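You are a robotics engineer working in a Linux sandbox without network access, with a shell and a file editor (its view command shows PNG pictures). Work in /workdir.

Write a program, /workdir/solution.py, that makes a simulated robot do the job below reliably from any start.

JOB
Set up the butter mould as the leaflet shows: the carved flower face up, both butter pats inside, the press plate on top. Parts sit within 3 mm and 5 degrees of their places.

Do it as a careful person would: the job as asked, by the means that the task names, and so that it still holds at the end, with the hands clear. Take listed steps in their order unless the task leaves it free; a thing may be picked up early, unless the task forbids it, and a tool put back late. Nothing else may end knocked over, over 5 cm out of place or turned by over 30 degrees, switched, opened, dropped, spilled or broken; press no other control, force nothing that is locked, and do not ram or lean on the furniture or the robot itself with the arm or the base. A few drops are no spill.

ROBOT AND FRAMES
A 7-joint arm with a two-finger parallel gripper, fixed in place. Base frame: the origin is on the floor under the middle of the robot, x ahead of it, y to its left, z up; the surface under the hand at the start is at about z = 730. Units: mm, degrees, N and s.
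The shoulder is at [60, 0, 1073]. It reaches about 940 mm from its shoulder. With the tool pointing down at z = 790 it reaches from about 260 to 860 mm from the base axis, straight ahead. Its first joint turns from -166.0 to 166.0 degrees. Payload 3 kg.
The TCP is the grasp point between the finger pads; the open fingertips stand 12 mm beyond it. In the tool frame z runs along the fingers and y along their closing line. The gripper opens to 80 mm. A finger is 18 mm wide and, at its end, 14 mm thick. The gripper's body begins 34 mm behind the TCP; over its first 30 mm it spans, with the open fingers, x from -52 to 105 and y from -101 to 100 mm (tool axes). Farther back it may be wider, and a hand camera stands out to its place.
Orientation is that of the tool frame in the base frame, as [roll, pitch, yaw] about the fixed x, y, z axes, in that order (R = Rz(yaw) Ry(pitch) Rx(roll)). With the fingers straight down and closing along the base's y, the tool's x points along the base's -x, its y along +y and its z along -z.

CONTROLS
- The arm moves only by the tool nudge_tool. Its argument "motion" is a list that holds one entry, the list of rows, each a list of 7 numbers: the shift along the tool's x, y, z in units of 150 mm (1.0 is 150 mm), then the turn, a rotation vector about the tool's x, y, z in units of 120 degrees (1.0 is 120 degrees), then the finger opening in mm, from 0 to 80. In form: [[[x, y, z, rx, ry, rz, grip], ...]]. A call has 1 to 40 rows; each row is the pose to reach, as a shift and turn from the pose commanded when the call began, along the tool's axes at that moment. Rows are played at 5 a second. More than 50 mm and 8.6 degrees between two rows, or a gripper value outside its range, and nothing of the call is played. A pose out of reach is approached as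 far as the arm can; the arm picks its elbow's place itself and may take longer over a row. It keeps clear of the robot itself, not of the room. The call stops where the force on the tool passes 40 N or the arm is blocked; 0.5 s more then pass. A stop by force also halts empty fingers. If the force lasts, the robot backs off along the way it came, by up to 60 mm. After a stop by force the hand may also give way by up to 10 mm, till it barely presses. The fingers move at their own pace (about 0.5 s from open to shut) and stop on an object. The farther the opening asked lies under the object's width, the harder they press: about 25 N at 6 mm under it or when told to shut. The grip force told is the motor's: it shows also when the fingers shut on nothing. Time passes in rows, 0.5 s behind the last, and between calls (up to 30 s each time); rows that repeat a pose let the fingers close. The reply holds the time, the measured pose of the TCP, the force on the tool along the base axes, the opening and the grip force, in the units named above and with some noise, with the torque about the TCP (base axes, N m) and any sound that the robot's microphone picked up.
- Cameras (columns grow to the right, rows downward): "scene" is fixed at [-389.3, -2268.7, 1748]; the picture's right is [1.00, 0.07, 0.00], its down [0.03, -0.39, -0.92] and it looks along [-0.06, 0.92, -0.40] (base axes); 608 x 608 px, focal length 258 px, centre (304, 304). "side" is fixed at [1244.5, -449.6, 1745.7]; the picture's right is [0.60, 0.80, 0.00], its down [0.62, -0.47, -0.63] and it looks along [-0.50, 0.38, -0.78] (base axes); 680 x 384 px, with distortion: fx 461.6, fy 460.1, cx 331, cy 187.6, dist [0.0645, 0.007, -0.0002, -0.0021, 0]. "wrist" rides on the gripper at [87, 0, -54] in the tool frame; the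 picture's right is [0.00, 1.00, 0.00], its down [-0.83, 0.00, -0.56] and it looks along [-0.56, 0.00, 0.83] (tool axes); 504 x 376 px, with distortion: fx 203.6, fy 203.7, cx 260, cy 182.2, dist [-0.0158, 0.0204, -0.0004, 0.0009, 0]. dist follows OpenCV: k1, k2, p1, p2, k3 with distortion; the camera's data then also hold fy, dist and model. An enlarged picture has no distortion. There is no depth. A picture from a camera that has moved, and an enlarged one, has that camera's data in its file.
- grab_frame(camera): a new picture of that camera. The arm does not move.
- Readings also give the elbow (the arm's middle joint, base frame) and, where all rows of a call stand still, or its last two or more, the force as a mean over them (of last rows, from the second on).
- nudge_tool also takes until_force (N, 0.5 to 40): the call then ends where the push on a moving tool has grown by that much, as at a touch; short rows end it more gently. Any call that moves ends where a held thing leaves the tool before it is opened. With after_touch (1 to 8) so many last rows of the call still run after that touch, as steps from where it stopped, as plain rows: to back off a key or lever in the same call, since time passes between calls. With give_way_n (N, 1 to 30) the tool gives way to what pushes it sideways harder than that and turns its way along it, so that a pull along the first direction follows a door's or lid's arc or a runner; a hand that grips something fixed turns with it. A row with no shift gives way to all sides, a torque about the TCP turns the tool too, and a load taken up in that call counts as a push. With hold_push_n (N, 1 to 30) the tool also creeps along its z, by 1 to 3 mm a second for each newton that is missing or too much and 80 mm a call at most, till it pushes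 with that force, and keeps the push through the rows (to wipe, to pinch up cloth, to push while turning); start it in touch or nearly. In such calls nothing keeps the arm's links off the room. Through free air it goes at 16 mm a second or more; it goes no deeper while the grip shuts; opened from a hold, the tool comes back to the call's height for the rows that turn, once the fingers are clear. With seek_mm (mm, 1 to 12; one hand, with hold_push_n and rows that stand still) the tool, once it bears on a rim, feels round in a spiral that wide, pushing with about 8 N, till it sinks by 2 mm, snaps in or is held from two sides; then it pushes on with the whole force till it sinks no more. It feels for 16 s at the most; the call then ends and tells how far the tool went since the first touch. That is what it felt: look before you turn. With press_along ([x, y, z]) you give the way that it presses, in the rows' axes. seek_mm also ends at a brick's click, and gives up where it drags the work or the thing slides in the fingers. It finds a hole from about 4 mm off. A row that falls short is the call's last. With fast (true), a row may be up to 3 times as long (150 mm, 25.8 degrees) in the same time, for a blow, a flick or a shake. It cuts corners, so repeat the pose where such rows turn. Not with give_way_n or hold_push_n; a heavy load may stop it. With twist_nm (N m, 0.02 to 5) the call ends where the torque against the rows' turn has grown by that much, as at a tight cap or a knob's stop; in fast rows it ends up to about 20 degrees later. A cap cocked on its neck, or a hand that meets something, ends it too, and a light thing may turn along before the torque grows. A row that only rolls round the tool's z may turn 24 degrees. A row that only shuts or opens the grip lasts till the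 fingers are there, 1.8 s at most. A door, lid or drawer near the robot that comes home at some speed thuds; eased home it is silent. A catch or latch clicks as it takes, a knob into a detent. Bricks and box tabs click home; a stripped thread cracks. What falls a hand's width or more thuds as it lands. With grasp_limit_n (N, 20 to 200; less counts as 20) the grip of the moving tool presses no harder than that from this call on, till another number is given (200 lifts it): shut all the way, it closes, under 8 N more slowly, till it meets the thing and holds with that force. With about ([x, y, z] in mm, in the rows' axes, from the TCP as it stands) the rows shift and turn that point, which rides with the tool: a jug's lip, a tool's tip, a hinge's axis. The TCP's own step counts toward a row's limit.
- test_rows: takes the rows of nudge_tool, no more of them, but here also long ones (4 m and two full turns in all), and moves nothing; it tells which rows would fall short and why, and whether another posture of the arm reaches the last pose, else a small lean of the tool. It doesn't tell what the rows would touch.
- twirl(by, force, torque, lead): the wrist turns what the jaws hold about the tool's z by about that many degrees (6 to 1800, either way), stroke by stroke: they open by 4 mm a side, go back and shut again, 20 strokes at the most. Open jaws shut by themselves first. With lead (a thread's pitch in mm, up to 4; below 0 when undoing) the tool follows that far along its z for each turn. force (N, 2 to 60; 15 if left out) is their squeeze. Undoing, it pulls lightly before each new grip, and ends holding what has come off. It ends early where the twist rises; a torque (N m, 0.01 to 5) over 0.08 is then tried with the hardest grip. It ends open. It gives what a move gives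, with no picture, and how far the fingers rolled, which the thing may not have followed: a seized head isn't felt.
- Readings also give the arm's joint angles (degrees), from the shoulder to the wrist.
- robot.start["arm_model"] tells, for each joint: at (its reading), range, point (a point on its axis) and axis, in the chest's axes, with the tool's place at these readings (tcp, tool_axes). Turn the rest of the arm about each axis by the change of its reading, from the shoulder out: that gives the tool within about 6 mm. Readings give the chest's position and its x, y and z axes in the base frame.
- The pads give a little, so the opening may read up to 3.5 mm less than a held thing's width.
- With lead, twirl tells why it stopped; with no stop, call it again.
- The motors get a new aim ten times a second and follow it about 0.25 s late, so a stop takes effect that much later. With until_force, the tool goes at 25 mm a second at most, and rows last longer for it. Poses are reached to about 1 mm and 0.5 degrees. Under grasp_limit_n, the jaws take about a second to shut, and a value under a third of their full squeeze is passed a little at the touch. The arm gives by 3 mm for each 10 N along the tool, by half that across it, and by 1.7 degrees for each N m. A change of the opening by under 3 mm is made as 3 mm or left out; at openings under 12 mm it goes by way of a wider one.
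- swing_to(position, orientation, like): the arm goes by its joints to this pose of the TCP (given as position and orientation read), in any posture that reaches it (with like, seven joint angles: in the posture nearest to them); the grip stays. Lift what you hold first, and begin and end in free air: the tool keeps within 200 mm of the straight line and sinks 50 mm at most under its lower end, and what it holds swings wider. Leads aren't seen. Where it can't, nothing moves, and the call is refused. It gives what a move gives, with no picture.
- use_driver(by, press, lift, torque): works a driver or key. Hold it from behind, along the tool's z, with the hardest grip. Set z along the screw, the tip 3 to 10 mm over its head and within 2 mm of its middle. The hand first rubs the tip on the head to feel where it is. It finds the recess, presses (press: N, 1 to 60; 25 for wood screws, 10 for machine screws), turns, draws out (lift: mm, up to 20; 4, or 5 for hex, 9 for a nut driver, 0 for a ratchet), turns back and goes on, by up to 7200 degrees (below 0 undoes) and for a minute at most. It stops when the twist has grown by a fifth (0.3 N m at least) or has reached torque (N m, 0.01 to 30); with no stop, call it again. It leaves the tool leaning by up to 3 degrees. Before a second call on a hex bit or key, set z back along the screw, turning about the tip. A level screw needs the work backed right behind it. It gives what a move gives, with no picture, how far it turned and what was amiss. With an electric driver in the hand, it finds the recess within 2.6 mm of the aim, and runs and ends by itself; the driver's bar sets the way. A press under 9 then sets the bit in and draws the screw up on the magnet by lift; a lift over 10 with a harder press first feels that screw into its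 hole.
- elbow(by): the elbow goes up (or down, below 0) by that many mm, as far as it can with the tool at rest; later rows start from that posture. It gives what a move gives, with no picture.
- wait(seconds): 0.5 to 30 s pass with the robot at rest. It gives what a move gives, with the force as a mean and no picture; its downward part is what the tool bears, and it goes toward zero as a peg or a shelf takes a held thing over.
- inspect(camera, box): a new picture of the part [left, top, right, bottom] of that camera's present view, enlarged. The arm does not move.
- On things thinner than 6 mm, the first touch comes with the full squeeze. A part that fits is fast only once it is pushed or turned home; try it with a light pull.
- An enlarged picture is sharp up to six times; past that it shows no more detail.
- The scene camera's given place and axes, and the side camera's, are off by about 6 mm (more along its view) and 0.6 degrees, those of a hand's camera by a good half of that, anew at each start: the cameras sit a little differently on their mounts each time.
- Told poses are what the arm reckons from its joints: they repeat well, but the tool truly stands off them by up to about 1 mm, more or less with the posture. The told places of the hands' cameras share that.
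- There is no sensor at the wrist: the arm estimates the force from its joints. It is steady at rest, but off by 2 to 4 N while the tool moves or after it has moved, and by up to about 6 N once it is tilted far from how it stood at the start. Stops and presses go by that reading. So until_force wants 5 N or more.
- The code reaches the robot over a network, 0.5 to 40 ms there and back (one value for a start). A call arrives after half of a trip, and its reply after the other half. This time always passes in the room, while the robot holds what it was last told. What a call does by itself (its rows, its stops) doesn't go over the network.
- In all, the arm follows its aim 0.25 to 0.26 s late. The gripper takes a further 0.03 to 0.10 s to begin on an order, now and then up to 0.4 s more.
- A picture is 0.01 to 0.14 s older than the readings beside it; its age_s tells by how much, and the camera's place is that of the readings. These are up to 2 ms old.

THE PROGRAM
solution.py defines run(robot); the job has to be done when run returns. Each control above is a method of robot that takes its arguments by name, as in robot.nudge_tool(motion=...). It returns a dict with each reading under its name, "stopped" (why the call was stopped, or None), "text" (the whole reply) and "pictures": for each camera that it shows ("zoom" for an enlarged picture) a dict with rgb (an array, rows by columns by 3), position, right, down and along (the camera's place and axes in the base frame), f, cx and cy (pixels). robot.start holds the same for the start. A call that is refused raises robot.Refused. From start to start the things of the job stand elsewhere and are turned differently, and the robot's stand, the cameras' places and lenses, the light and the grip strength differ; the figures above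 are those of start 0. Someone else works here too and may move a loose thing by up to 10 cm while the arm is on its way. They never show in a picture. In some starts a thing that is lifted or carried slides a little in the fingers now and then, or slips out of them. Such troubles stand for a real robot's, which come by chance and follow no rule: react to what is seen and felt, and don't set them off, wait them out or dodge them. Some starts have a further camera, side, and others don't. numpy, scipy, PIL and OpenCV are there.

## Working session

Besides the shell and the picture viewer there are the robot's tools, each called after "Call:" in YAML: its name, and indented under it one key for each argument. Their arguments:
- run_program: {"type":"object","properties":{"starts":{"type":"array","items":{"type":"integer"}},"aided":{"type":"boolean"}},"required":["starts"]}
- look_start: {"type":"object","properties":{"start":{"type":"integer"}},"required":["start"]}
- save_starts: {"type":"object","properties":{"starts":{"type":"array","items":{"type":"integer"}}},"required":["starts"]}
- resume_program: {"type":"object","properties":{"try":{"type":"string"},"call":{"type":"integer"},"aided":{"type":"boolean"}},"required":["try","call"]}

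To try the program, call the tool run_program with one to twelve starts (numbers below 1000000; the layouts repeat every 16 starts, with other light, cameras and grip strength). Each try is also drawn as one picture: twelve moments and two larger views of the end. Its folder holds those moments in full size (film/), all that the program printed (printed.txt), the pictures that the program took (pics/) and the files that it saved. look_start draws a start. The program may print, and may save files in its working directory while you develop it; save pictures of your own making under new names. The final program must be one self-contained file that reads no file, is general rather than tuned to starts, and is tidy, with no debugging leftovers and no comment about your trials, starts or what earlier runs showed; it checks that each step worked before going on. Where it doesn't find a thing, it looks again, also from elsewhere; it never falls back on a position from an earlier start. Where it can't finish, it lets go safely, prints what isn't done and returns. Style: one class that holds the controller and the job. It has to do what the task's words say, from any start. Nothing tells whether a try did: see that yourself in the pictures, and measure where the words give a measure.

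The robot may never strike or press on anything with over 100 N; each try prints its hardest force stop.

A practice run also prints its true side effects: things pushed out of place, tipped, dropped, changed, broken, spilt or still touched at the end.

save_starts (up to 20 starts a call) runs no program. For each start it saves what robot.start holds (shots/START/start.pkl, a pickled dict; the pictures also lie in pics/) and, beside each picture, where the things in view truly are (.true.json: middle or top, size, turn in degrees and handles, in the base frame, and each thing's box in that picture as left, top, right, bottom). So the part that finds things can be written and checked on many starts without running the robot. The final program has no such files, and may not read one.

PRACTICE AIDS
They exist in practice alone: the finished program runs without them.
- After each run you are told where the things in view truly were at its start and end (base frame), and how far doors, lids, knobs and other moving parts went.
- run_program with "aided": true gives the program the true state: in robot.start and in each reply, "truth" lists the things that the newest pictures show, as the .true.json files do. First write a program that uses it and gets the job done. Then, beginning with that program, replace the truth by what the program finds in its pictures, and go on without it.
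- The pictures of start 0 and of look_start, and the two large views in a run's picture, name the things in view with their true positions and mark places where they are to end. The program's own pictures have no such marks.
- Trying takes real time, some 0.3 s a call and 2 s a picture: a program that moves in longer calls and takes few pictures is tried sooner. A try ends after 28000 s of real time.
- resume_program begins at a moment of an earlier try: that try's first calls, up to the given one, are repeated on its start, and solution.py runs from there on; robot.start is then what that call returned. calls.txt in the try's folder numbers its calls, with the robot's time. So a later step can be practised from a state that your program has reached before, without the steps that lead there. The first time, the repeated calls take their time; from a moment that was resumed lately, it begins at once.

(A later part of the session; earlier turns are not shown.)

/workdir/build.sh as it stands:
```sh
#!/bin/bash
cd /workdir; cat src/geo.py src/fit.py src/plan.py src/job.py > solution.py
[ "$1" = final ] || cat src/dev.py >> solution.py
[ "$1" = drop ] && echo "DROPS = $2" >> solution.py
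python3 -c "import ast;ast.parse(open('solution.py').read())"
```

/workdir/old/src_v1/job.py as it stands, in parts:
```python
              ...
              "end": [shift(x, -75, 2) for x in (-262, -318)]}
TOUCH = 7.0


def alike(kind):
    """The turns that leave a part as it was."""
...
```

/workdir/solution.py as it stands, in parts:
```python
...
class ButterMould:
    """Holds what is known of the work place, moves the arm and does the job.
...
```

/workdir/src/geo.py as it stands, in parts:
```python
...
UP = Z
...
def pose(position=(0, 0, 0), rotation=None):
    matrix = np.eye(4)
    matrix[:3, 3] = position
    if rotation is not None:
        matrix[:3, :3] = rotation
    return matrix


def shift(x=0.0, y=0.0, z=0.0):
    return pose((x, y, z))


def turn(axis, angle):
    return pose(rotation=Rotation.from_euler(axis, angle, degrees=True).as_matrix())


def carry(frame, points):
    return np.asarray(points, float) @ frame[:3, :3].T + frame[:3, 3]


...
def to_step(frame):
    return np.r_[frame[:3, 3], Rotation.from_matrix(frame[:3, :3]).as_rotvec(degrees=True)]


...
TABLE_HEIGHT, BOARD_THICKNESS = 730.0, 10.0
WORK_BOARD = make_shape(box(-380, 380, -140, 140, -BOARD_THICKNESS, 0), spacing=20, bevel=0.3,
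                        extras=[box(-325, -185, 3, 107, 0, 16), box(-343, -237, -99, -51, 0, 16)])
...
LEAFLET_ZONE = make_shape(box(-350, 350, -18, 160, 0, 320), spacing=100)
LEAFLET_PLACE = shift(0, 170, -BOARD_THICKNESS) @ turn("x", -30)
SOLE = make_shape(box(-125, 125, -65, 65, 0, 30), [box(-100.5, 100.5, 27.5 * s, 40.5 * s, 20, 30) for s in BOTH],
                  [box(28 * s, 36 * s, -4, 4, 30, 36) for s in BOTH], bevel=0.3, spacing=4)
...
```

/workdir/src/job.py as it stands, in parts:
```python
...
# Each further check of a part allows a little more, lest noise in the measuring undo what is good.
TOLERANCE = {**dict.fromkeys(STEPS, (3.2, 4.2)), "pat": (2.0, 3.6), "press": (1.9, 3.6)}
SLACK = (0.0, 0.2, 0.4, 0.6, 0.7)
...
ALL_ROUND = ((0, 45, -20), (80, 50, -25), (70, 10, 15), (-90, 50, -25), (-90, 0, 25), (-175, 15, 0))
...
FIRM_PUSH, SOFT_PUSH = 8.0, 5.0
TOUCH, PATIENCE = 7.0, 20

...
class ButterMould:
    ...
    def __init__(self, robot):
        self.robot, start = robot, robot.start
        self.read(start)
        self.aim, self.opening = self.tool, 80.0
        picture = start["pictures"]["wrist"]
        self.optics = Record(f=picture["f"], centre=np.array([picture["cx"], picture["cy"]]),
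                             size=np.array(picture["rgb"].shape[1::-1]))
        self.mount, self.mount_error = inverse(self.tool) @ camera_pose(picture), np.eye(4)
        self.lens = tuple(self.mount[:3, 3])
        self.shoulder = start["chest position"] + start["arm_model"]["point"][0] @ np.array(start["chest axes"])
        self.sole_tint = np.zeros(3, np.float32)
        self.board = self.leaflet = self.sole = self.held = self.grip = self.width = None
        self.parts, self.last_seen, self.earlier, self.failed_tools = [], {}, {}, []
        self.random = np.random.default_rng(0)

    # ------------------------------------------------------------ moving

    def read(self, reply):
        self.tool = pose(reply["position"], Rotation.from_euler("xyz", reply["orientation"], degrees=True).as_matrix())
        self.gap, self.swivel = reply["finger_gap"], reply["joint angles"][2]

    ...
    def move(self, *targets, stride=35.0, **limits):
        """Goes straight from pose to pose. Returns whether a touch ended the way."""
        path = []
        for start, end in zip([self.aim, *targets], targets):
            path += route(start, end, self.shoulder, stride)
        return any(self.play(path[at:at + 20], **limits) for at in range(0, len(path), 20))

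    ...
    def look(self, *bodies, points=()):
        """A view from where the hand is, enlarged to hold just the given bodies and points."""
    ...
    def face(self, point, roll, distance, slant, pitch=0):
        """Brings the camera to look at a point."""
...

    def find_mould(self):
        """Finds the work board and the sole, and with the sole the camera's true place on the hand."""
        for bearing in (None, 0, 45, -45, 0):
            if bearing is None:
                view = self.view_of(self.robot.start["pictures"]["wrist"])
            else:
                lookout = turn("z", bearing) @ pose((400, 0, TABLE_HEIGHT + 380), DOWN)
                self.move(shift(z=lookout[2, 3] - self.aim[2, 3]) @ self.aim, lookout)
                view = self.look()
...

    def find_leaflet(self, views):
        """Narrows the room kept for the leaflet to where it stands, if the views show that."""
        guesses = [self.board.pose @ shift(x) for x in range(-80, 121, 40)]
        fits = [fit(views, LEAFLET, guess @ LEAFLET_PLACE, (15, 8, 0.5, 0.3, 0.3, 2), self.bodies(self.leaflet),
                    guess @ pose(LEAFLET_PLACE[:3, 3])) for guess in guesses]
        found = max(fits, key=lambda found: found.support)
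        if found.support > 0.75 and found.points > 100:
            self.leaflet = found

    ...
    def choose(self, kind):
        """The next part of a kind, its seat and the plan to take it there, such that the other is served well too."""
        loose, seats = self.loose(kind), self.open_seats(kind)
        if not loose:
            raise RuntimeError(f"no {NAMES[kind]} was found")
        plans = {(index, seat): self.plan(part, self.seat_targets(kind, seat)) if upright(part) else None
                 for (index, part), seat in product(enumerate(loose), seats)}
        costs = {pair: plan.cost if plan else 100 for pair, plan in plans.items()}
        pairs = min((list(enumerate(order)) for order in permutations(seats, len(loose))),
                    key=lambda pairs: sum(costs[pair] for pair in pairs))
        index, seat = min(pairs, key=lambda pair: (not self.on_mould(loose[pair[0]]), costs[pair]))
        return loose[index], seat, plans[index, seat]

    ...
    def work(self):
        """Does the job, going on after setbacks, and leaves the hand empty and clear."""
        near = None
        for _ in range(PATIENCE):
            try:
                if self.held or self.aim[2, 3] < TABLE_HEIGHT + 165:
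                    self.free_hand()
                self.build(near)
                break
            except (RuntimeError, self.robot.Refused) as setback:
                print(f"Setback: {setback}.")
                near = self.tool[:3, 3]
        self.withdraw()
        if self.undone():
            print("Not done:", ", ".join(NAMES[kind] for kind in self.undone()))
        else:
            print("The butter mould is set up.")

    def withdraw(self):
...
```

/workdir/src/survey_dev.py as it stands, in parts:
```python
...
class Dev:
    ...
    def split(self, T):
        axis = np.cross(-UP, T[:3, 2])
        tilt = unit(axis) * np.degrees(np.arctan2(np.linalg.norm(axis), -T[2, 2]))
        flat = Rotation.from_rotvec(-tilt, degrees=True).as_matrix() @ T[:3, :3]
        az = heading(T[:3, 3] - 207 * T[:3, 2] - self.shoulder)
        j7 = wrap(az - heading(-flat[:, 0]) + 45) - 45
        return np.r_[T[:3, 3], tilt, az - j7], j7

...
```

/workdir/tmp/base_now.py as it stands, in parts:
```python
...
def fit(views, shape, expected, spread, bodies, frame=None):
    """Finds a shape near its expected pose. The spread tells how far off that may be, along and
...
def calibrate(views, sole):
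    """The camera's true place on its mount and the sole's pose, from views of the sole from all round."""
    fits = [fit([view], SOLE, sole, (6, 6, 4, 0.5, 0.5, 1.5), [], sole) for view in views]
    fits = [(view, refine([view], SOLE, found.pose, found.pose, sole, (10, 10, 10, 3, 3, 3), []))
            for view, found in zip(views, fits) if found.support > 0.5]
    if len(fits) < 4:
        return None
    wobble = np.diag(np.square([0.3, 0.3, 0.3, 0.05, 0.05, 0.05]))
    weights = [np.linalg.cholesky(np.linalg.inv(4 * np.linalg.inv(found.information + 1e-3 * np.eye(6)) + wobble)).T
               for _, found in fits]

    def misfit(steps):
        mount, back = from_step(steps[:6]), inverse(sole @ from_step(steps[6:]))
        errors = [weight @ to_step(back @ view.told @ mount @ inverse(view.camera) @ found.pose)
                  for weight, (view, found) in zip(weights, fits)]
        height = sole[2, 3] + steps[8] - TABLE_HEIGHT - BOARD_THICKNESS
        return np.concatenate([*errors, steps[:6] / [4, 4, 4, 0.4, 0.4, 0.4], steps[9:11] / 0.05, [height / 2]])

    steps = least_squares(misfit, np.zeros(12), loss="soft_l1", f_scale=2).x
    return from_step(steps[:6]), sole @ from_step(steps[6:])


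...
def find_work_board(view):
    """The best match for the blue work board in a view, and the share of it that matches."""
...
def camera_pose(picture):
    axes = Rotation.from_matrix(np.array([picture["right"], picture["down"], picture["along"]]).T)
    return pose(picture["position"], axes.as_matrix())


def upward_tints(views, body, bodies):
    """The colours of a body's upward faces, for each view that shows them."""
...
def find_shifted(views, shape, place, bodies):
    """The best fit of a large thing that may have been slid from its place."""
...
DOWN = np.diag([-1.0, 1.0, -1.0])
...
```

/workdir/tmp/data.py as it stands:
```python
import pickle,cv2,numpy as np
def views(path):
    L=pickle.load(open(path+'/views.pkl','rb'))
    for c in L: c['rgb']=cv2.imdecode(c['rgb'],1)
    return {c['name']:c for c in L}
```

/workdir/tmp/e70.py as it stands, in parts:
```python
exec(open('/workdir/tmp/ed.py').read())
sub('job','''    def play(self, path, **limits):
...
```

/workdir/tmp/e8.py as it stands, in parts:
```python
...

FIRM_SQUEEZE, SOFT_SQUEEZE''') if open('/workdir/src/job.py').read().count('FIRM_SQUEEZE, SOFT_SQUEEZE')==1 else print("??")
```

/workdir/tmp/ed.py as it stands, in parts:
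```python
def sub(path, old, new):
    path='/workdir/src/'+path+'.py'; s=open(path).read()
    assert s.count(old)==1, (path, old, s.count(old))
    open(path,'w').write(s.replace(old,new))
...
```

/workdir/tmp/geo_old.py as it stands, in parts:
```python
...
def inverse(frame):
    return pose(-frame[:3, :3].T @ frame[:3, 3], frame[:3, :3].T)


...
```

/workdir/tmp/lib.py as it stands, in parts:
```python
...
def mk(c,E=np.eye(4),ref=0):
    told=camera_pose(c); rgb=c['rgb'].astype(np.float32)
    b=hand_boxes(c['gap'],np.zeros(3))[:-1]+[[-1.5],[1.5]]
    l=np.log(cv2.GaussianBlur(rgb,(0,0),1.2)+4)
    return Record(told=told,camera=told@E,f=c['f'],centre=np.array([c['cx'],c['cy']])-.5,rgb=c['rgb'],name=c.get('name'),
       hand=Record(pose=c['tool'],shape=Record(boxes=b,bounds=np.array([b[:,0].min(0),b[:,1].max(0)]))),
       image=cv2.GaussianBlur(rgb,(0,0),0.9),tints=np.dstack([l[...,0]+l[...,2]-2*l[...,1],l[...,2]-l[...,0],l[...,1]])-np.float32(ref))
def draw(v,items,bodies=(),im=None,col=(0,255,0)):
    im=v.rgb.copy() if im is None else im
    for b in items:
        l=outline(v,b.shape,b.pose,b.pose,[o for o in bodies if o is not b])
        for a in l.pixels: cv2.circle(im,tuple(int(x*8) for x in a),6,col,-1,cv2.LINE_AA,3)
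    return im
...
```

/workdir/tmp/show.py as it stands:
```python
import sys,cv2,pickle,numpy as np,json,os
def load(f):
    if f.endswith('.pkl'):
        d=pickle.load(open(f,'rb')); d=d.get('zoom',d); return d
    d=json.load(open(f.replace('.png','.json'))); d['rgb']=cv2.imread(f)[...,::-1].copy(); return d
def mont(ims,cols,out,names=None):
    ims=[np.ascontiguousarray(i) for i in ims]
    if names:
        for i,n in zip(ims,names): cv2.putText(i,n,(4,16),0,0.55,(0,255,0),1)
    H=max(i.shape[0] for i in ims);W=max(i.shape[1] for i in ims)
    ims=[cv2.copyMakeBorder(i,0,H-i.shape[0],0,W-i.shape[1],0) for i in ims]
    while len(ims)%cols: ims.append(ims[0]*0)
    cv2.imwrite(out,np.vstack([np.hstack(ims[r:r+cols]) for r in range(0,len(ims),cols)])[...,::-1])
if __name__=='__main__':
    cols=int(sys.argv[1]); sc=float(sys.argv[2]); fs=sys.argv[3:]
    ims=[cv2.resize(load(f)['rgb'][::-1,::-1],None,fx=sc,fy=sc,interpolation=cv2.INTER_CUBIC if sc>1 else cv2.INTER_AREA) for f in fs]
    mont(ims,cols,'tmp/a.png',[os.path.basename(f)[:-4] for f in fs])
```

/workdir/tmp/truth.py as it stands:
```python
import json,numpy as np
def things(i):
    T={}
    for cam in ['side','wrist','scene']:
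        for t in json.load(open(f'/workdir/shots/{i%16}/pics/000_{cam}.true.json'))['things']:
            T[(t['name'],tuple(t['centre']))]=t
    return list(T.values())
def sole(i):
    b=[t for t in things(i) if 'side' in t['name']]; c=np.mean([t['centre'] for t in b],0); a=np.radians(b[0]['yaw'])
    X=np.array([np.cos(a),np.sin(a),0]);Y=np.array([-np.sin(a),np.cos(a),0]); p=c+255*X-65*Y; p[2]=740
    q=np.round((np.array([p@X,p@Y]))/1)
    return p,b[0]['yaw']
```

```bash
cd /workdir && export OMP_NUM_THREADS=1 && cat > tmp/r5017.py <<'E'
exec(open('/workdir/tmp/lib.py').read())
import json,glob
st=pickle.load(open('/workdir/shots/5017/start.pkl','rb'))
tool0=pose(st['position'],Rotation.from_euler('xyz',st['orientation'],degrees=True).as_matrix())
mount=inverse(tool0)@camera_pose(st['pictures']['wrist'])
def load(n,run='047_start5017',kind='zoom'):
    c=json.load(open(f'/workdir/runs/{run}/pics/{n:03d}_{kind}.json')); c['rgb']=cv2.imread(f'/workdir/runs/{run}/pics/{n:03d}_{kind}.png')[...,::-1].copy()
    c['tool']=camera_pose(c)@inverse(mount); c['gap']=80; return mk(c)
if __name__=='__main__':
    v0=load(0,kind='wrist'); v1=load(3)
    b0,m0=find_work_board(v0); print('start',to_step(b0),m0)
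    b1,m1=find_work_board(v1); print('look',to_step(b1),m1)
    s=fit([v1],SOLE,b1@shift(y=-10),(15,15,3,.5,.5,3),[]); print(to_step(s.pose),s.support,s.points)
    if s.support<.6: s=find_shifted([v1],SOLE,b1,[]); print('shifted',to_step(s.pose),s.support,s.points)
    vs=[load(n) for n in (7,12,15,21,25,30)]
    for v in vs:
        f=fit([v],SOLE,s.pose,(6,6,4,.5,.5,1.5),[],s.pose); print(' cal',round(f.support,2),f.points)
    E,sp=calibrate(vs,s.pose); print(to_step(E),to_step(sp))
    for v in [v1]+vs: v.camera=v.told@E
    b=fit([v1]+vs,WORK_BOARD,shift(z=sp[2,3]-b1[2,3])@b1,(8,8,.05,.01,.01,2),[Record(shape=SOLE,pose=sp)]); print('board',b.support,b.points)
    S=Record(shape=SOLE,pose=sp)
    mont([draw(v0,[Record(shape=WORK_BOARD,pose=b0)]),draw(v1,[Record(shape=WORK_BOARD,pose=b1),s]),draw(vs[0],[S]),draw(vs[2],[S])],2,'/workdir/tmp/a.png')
E
python3 tmp/r5017.py
python3 - <<'E'
import glob,re
a=[];c=[]
for f in sorted(glob.glob('/workdir/runs/0[2-4]*/log.txt')):
    L=open(f).read().split('< find_mould')
    if len(L)<2: continue
    s=[float(x) for x in re.findall(r'sole v .* s=([\d.]+)',L[0])]; b=re.findall(r'board v .* s=([\d.]+) e=[\d.]+ n=(\d+)',L[0])
    a.append((min(s[-6:]),s[0],len(s),b[-1],f.split('/')[3]))
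a.sort(); print(len(a)); [print(x) for x in a[:6]]
print(sorted(a,key=lambda x:x[1])[:6]); print(sorted(a,key=lambda x:x[3])[:6])
E
```

```text
start [ 715.  380.  740.   -0.   -0. -132.] 0.11484232
look [ 735.  345.  740.   -0.   -0. -102.] 0.1706605
[ 724.56  351.94  743.08    0.4    -0.1  -100.27] 0.4921178807923001 368
shifted [736.8  285.48 735.74  -0.28   0.18 -90.2 ] 0.7376799597002778 370
 cal 0.35 370
 cal 0.53 408
 cal 0.53 316
 cal 0.45 300
 cal 0.53 316
 cal 0.55 316
[ -2.79   9.97 -16.85   0.07  -0.15   0.42] [733.02 287.85 751.12  -0.26   0.16 -90.42]
board 0.33367015473826345 238
81
(0.85, 0.98, 7, ('0.89', '382'), '027_start19')
(0.86, 0.98, 7, ('0.90', '381'), '031_start19')
(0.87, 0.99, 7, ('0.90', '383'), '030_start19')
(0.89, 0.98, 7, ('0.90', '378'), '026_start19')
(0.89, 0.99, 7, ('0.78', '386'), '044_start4008')
(0.9, 0.99, 7, ('0.83', '352'), '034_start31')
[(0.94, 0.97, 7, ('0.84', '375'), '026_start16'), (0.85, 0.98, 7, ('0.89', '382'), '027_start19'), (0.86, 0.98, 7, ('0.90', '381'), '031_start19'), (0.89, 0.98, 7, ('0.90', '378'), '026_start19'), (0.91, 0.98, 7, ('0.86', '356'), '035_start105'), (0.91, 0.98, 7, ('0.87', '353'), '028_start23')]
[(0.92, 0.99, 7, ('0.77', '378'), '042_start4014'), (0.89, 0.99, 7, ('0.78', '386'), '044_start4008'), (0.99, 0.99, 7, ('0.79', '354'), '042_start4010'), (0.97, 0.99, 7, ('0.79', '365'), '024_start14'), (0.98, 0.99, 7, ('0.79', '396'), '045_start4030'), (0.97, 0.99, 7, ('0.80', '353'), '032_start30')]
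```

View /workdir/tmp/a.png

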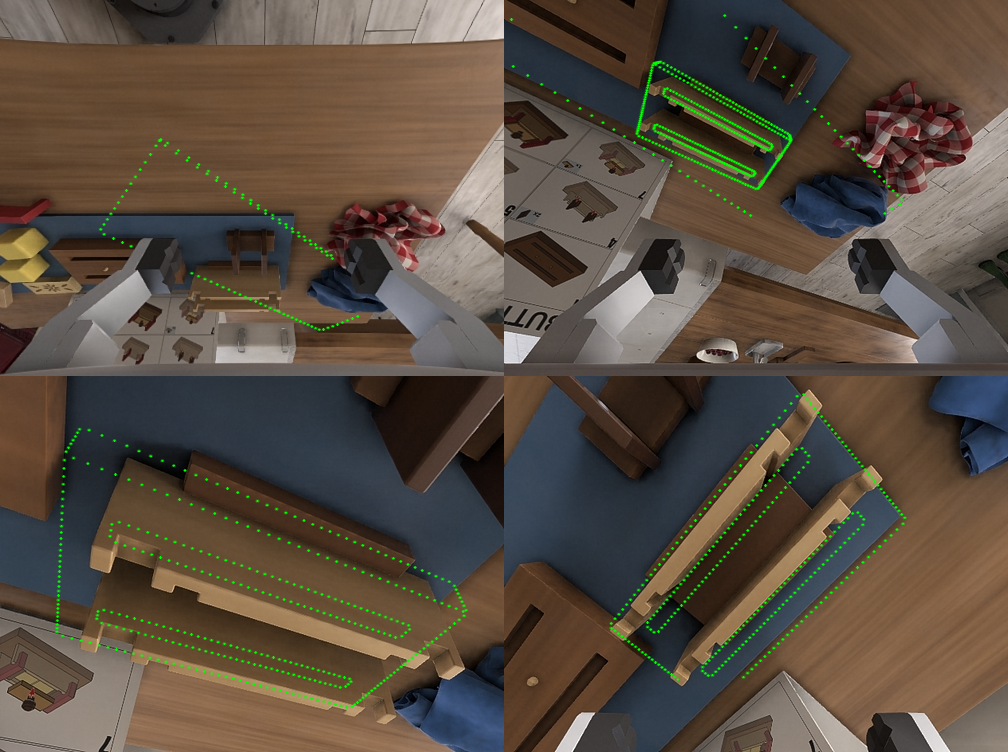

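Call:
save_starts:
  starts: [7000,7001,7002,7003,7004,7005,7006,7007,7008,7009,7010,7011,7012,7013,7014,7015,7017,7033,7049,7065]

```text
shots/7000: start.pkl, pics/000_scene.true.json, pics/000_wrist.true.json, pics/000_side.true.json
shots/7001: start.pkl, pics/000_scene.true.json, pics/000_wrist.true.json, pics/000_side.true.json
shots/7002: start.pkl, pics/000_scene.true.json, pics/000_wrist.true.json, pics/000_side.true.json
shots/7003: start.pkl, pics/000_scene.true.json, pics/000_wrist.true.json, pics/000_side.true.json
shots/7004: start.pkl, pics/000_scene.true.json, pics/000_wrist.true.json, pics/000_side.true.json
shots/7005: start.pkl, pics/000_scene.true.json, pics/000_wrist.true.json, pics/000_side.true.json
shots/7006: start.pkl, pics/000_scene.true.json, pics/000_wrist.true.json, pics/000_side.true.json
shots/7007: start.pkl, pics/000_scene.true.json, pics/000_wrist.true.json, pics/000_side.true.json
shots/7008: start.pkl, pics/000_scene.true.json, pics/000_wrist.true.json, pics/000_side.true.json
shots/7009: start.pkl, pics/000_scene.true.json, pics/000_wrist.true.json, pics/000_side.true.json
shots/7010: start.pkl, pics/000_scene.true.json, pics/000_wrist.true.json, pics/000_side.true.json
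shots/7011: start.pkl, pics/000_scene.true.json, pics/000_wrist.true.json, pics/000_side.true.json
shots/7012: start.pkl, pics/000_scene.true.json, pics/000_wrist.true.json, pics/000_side.true.json
shots/7013: start.pkl, pics/000_scene.true.json, pics/000_wrist.true.json, pics/000_side.true.json
shots/7014: start.pkl, pics/000_scene.true.json, pics/000_wrist.true.json, pics/000_side.true.json
shots/7015: start.pkl, pics/000_scene.true.json, pics/000_wrist.true.json, pics/000_side.true.json
shots/7017: start.pkl, pics/000_scene.true.json, pics/000_wrist.true.json, pics/000_side.true.json
shots/7033: start.pkl, pics/000_scene.true.json, pics/000_wrist.true.json, pics/000_side.true.json
shots/7049: start.pkl, pics/000_scene.true.json, pics/000_wrist.true.json, pics/000_side.true.json
shots/7065: start.pkl, pics/000_scene.true.json, pics/000_wrist.true.json, pics/000_side.true.json
```

```bash
cd /workdir && export OMP_NUM_THREADS=1 && cat > tmp/mkfirst.py <<'E'
exec(open('/workdir/tmp/lib.py').read())
import json,glob,os,re
data={}
for f in sorted(glob.glob('/workdir/runs/*/rec.pkl')):
    run=f.split('/')[3]; n=int(run.split('start')[1].split('_')[0])
    if int(run[:3])<20: continue
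    d=pickle.load(open(f,'rb'))
    if d.get('board') is None or not os.path.exists(f'/workdir/runs/{run}/log.txt'): continue
    if '> find_mould t=0' not in open(f'/workdir/runs/{run}/log.txt').read(3000): continue
    k=[x for x in d['fits'] if x['name']=='sole'][0]['views'][0]
    data[n]=dict(board=d['board'],views=d['views'][:k+1],cal=d['views'][k+1:k+7],run=run)
pickle.dump(data,open('/workdir/tmp/first.pkl','wb'))
for l in range(16):
    print(l,[(n,len(v['views']),*np.rint(to_step(v['board'])[[0,1,5]]).astype(int).tolist()) for n,v in data.items() if n%16==l])
E
python3 tmp/mkfirst.py
```

```text
0 [(16, 2, 760, 40, -90), (32, 2, 760, 43, -90), (4000, 2, 760, 41, -90), (4016, 2, 760, 42, -90)]
1 [(17, 2, 437, 568, -45), (33, 2, 438, 567, -45), (4001, 2, 438, 565, -45), (4017, 2, 437, 567, -45)]
2 [(2, 2, 660, 40, -90), (18, 2, 660, 39, -90), (34, 2, 658, 41, -90), (4002, 2, 661, 40, -90)]
3 [(19, 2, 473, 529, -45), (35, 2, 472, 532, -45), (4003, 2, 475, 529, -45), (4019, 2, 474, 532, -45)]
4 [(4, 2, 760, 140, -90), (20, 2, 759, 139, -90), (100, 2, 760, 141, -90), (3012, 2, 759, 140, -90), (4004, 2, 760, 141, -90)]
5 [(21, 2, 660, -9, -90), (101, 2, 659, -12, -90), (3013, 2, 660, -8, -90), (4005, 2, 660, -9, -90), (4021, 2, 660, -10, -90)]
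6 [(22, 2, 660, 190, -90), (102, 2, 662, 190, -90), (4006, 2, 660, 189, -90)]
7 [(23, 2, 661, 142, -90), (103, 2, 661, 139, -90), (4007, 2, 660, 141, -90)]
8 [(8, 2, 440, 565, -45), (24, 2, 438, 566, -45), (104, 2, 439, 567, -45), (4008, 2, 437, 567, -45), (4024, 2, 437, 568, -45)]
9 [(9, 2, 658, 39, -90), (25, 2, 661, 41, -90), (105, 2, 660, 41, -90), (4009, 2, 661, 40, -90)]
10 [(10, 2, 659, 90, -90), (106, 2, 661, 90, -90), (3018, 2, 661, 91, -90), (4010, 2, 660, 92, -90), (4026, 2, 661, 90, -90)]
11 [(11, 2, 475, 529, -45), (27, 2, 473, 531, -45), (107, 2, 473, 531, -45), (4011, 2, 474, 531, -45)]
12 [(28, 2, 659, 90, -90), (4012, 2, 661, 90, -90)]
13 [(29, 2, 660, 91, -90), (4013, 2, 659, 90, -90), (4029, 2, 660, 91, -90)]
14 [(14, 2, 403, 601, -45), (30, 2, 403, 602, -45), (4014, 2, 403, 601, -45), (4030, 2, 402, 601, -45)]
15 [(31, 2, 660, 142, -90), (4015, 2, 661, 142, -90)]
```

```bash
cd /workdir && export OMP_NUM_THREADS=1 && cat > tmp/firstlib.py <<'E'
exec(open('/workdir/tmp/lib.py').read())
import json,glob,os
FIRST=pickle.load(open('/workdir/tmp/first.pkl','rb'))
TRUE={n%16:v['board'] for n,v in FIRST.items()}
def dec(c):
    c=dict(c); c['rgb']=cv2.imdecode(c['rgb'],1); return mk(c)
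def shot(n):
    st=pickle.load(open(f'/workdir/shots/{n}/start.pkl','rb'))
    tool=pose(st['position'],Rotation.from_euler('xyz',st['orientation'],degrees=True).as_matrix())
    return mk(dict(st['pictures']['wrist'],tool=tool,gap=st['finger_gap']))
def starts():
    for n,v in sorted(FIRST.items()): yield n,dec(v['views'][0])
    for n in sorted(map(int,os.listdir('/workdir/shots'))):
        if n not in FIRST: yield n,shot(n)
def err(n,b):
    s=to_step(inverse(TRUE[n%16])@b); return np.hypot(*s[:2]),abs(s[5])
E
cat > tmp/ev0.py <<'E'
exec(open('/workdir/tmp/firstlib.py').read())
R=[]
for n,v in starts():
    t=time.time(); b,m=find_work_board(v); R.append((round(float(m),2),n,*np.rint(err(n,b)).astype(int).tolist()))
print(len(R),time.time()-t); print(sorted(R))
R=[]
for n,d in sorted(FIRST.items()):
    b,m=find_work_board(dec(d['views'][1])); R.append((round(float(m),2),n,*np.rint(err(n,b)).astype(int).tolist()))
print(sorted(R))
E
python3 tmp/ev0.py
```

```text
92 0.9300754070281982
[(0.11, 5017, 345, 42), (0.15, 6, 8, 0), (0.15, 19, 12, 0), (0.15, 33, 4, 0), (0.16, 4009, 1, 0), (0.16, 4019, 9, 0), (0.16, 7006, 17, 0), (0.16, 7049, 7, 0), (0.17, 20, 15, 0), (0.17, 35, 4, 0), (0.17, 3012, 11, 0), (0.18, 4, 8, 0), (0.18, 27, 17, 0), (0.19, 0, 5, 3), (0.19, 102, 5, 3), (0.19, 107, 4, 0), (0.2, 11, 10, 0), (0.2, 4016, 10, 0), (0.21, 15, 13, 0), (0.21, 16, 10, 0), (0.21, 18, 11, 0), (0.21, 4004, 5, 0), (0.21, 4005, 10, 0), (0.22, 3, 7, 0), (0.22, 8, 3, 0), (0.22, 100, 11, 0), (0.22, 4001, 3, 0), (0.22, 4006, 5, 0), (0.22, 4030, 13, 0), (0.22, 7008, 6, 0), (0.22, 7009, 7, 0), (0.23, 1, 12, 0), (0.23, 17, 9, 0), (0.23, 30, 9, 0), (0.23, 32, 10, 0), (0.23, 101, 10, 0), (0.23, 4000, 2, 0), (0.23, 4012, 8, 0), (0.23, 4013, 7, 0), (0.23, 4017, 8, 0), (0.23, 4026, 6, 0), (0.24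, 14, 3, 0), (0.24, 34, 6, 0), (0.24, 4003, 4, 0), (0.24, 4010, 6, 0), (0.24, 4021, 8, 0), (0.25, 21, 8, 0), (0.25, 22, 6, 0), (0.25, 103, 4, 0), (0.25, 4008, 8, 0), (0.25, 7013, 12, 0), (0.25, 7014, 4, 0), (0.25, 7065, 12, 3), (0.26, 4002, 1, 0), (0.26, 7005, 5, 0), (0.26, 7010, 8, 0), (0.26, 7033, 12, 0), (0.27, 2, 12, 0), (0.27, 104, 3, 0), (0.27, 4014, 7, 0), (0.27, 7002, 12, 0), (0.27, 7012, 5, 0), (0.27, 7017, 6, 0), (0.28, 5, 1, 0), (0.28, 9, 12, 0), (0.28, 4011, 2, 0), (0.28, 4029, 7, 0), (0.29, 10, 8, 0), (0.29, 23, 6, 0), (0.29, 29, 6, 0), (0.29, 3013, 10, 0), (0.29, 7001, 11, 0), (0.29, 7011, 12, 0), (0.3, 106, 1, 0), (0.3, 3018, 5, 0), (0.3, 7000, 3, 0), (0.31, 13, 6, 0), (0.31, 25, 8, 0), (0.31, 4015, 6, 3), (0.31, 4024, 12, 0), (0.31, 7015, 5, 0), (0.32, 4007, 5, 0), (0.33, 24, 3, 0), (0.33, 26, 11, 0), (0.33, 28, 6, 0), (0.33, 105, 1, 0), (0.33, 7003, 6, 0), (0.33, 7007, 6, 0), (0.34, 12, 8, 0), (0.34, 7004, 6, 0), (0.35, 7, 10, 0), (0.37, 31, 9, 0)]
[(0.31, 2, 12, 0), (0.31, 18, 6, 0), (0.31, 4002, 4, 0), (0.32, 34, 6, 0), (0.33, 102, 9, 0), (0.34, 16, 3, 0), (0.34, 17, 3, 0), (0.34, 20, 5, 0), (0.34, 22, 5, 0), (0.34, 101, 8, 0), (0.34, 3013, 5, 0), (0.34, 4005, 15, 0), (0.34, 4006, 5, 0), (0.34, 4014, 10, 0), (0.34, 4021, 1, 0), (0.35, 9, 11, 0), (0.35, 10, 10, 0), (0.35, 19, 9, 0), (0.35, 21, 8, 0), (0.35, 30, 6, 0), (0.35, 32, 5, 0), (0.35, 105, 5, 0), (0.35, 3012, 8, 0), (0.35, 4000, 2, 0), (0.35, 4004, 6, 0), (0.35, 4008, 3, 0), (0.35, 4030, 10, 0), (0.36, 4, 8, 0), (0.36, 11, 2, 0), (0.36, 14, 10, 0), (0.36, 25, 6, 0), (0.36, 100, 8, 0), (0.36, 106, 1, 0), (0.36, 4009, 5, 0), (0.36, 4016, 6, 0), (0.36, 4019, 2, 0), (0.37, 27, 12, 0), (0.37, 35, 4, 0), (0.37, 104, 8, 0), (0.37, 3018, 5, 0), (0.37, 4001, 3, 0), (0.37, 4010, 1, 0), (0.37, 4017, 3, 0),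 (0.37, 4024, 8, 0), (0.37, 4026, 9, 0), (0.38, 8, 8, 0), (0.38, 24, 8, 0), (0.38, 33, 4, 0), (0.38, 103, 8, 0), (0.38, 4003, 4, 0), (0.38, 4007, 5, 0), (0.38, 4011, 2, 0), (0.38, 4013, 12, 0), (0.39, 23, 5, 0), (0.39, 28, 8, 0), (0.39, 29, 5, 0), (0.39, 107, 2, 0), (0.39, 4012, 6, 0), (0.39, 4015, 6, 0), (0.39, 4029, 6, 0), (0.4, 31, 9, 0)]
```

```bash
cd /workdir && cat tmp/ed.py && python3 - <<'E'
exec(open('/workdir/tmp/ed.py').read())
s=open('/workdir/src/job.py').read()
a=s.index('    def find_mould(self):'); b=s.index('    def find_leaflet(self')
new='''    def see_board(self, view):
        """Puts the work board, and the leaflet behind it, where a view suggests. Returns the share that matches."""
        board, match = find_work_board(view)
        self.board = Record(shape=WORK_BOARD, pose=board)
        self.leaflet = Record(shape=LEAFLET_ZONE, pose=board @ LEAFLET_PLACE)
        return match

    def spot_sole(self):
        """Looks round for the work board, and from above that for the sole. Returns the sole and the view of it.

        Seen from aside, other blue things may pass for the board, so both have to be plain from above.
        """
        for bearing in (None, 0, 45, -45):
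            if bearing is not None:
                lookout = turn("z", bearing) @ pose((400, 0, TABLE_HEIGHT + 380), DOWN)
                self.move(shift(z=lookout[2, 3] - self.aim[2, 3]) @ self.aim, lookout)
            if self.see_board(self.look()) < 0.1:
                continue
            self.face(self.board.pose[:3, 3], 0, 400, 25)
            views = [self.look()]
            if self.see_board(views[0]) < 0.24:
                continue
            sole = fit(views, SOLE, self.board.pose @ shift(y=-10), (15, 15, 3, 0.5, 0.5, 3), [])
            if sole.support < 0.85:
                sole = find_shifted(views, SOLE, self.board.pose, [])
            if sole.support >= 0.85:
                return sole, views
        raise RuntimeError("the mould's sole was not found")

    def find_mould(self):
        """Measures the sole from all round, and with it the camera's true place on the hand and the work board."""
        sole, views = self.spot_sole()
        for roll, slant, pitch in ALL_ROUND:
            self.face(carry(sole.pose, 30 * UP), roll, 260, slant, pitch)
            views.append(self.look(sole))
        self.mount_error, sole.pose = calibrate(views[1:], sole.pose)
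        for view in views:
            view.camera = view.told @ self.mount_error
        board = shift(z=sole.pose[2, 3] - self.board.pose[2, 3]) @ self.board.pose
        self.sole, self.board = sole, fit(views, WORK_BOARD, board, (8, 8, 0.05, 0.01, 0.01, 2), [sole])
        self.sole_tint = np.median(np.vstack(upward_tints(views, sole, [])), axis=0)
        return views

'''
open('/workdir/src/job.py','w').write(s[:a]+new+s[b:])
sub('fit','''if found.support > 0.5]
    if len(fits) < 4:
        return None''','''if found.support > 0.7]
    if len(fits) < 4:
        raise RuntimeError("the mould's sole could not be measured")''')
sub('job','"pat": (2.0, 3.6)','"pat": (1.8, 3.6)')
sub('job','TOUCH, PATIENCE = 7.0, 20','''TOUCH = 7.0

# The job is given up after so many setbacks, or after so many searches of the whole table that lack the next part.
PATIENCE, SEARCHES = 20, 5''')
sub('job','''        self.random = np.random.default_rng(0)

    # ------------------------------------------------------------ moving''','''        self.random, self.vain_searches = np.random.default_rng(0), 0

    # ------------------------------------------------------------ moving''')
sub('job','''        if not loose:
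            raise''','''        if not loose:
            self.vain_searches += 1
            raise''')
sub('job','''                near = self.tool[:3, 3]
        self.withdraw()''','''                near = self.tool[:3, 3]
                if self.vain_searches == SEARCHES:
                    break
        self.withdraw()''')
E
grep -n "vain_searches\|PATIENCE" src/job.py; grep -l "was found" runs/0[34]*/printed.txt | while read f; do echo $f $(grep -c "was found" $f) $(grep -c "is set up" $f); done
```

```text
def sub(path, old, new):
    path='/workdir/src/'+path+'.py'; s=open(path).read()
    assert s.count(old)==1, (path, old, s.count(old))
    open(path,'w').write(s.replace(old,new))
def between(path, start, end, new):
    path='/workdir/src/'+path+'.py'; s=open(path).read()
    assert s.count(start)==1, (path, start, s.count(start))
    i=s.index(start); j=s.index(end,i+len(start)) if end else len(s)
    open(path,'w').write(s[:i]+new+s[j:])
57:PATIENCE, SEARCHES = 20, 5
99:        self.random, self.vain_searches = np.random.default_rng(0), 0
748:            self.vain_searches += 1
856:        for _ in range(PATIENCE):
865:                if self.vain_searches == SEARCHES:
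runs/047_start5017/printed.txt 20 0
```

```bash
cd /workdir && ./build.sh final && cat >> solution.py <<'E'


def run(robot):
    job = ButterMould(robot)
    see, count = ButterMould.see_board, [0]
    wrong = abs(robot.start["pictures"]["wrist"]["position"][1] - 351.1) < 0.2
    def see_board(self, view):
        match = see(self, view)
        count[0] += 1
        print("board", np.rint(to_step(self.board.pose)[[0, 1, 5]]), round(float(match), 2), "tcp", np.rint(self.tool[:3, 3]))
        return 0 if count[0] == 1 and not wrong else match
    ButterMould.see_board = see_board
    job.find_mould()
    print("sole", np.round(to_step(job.sole.pose)[[0, 1, 2, 5]], 1), "board", round(job.board.support, 2))
E
```

```text
(no output)
```

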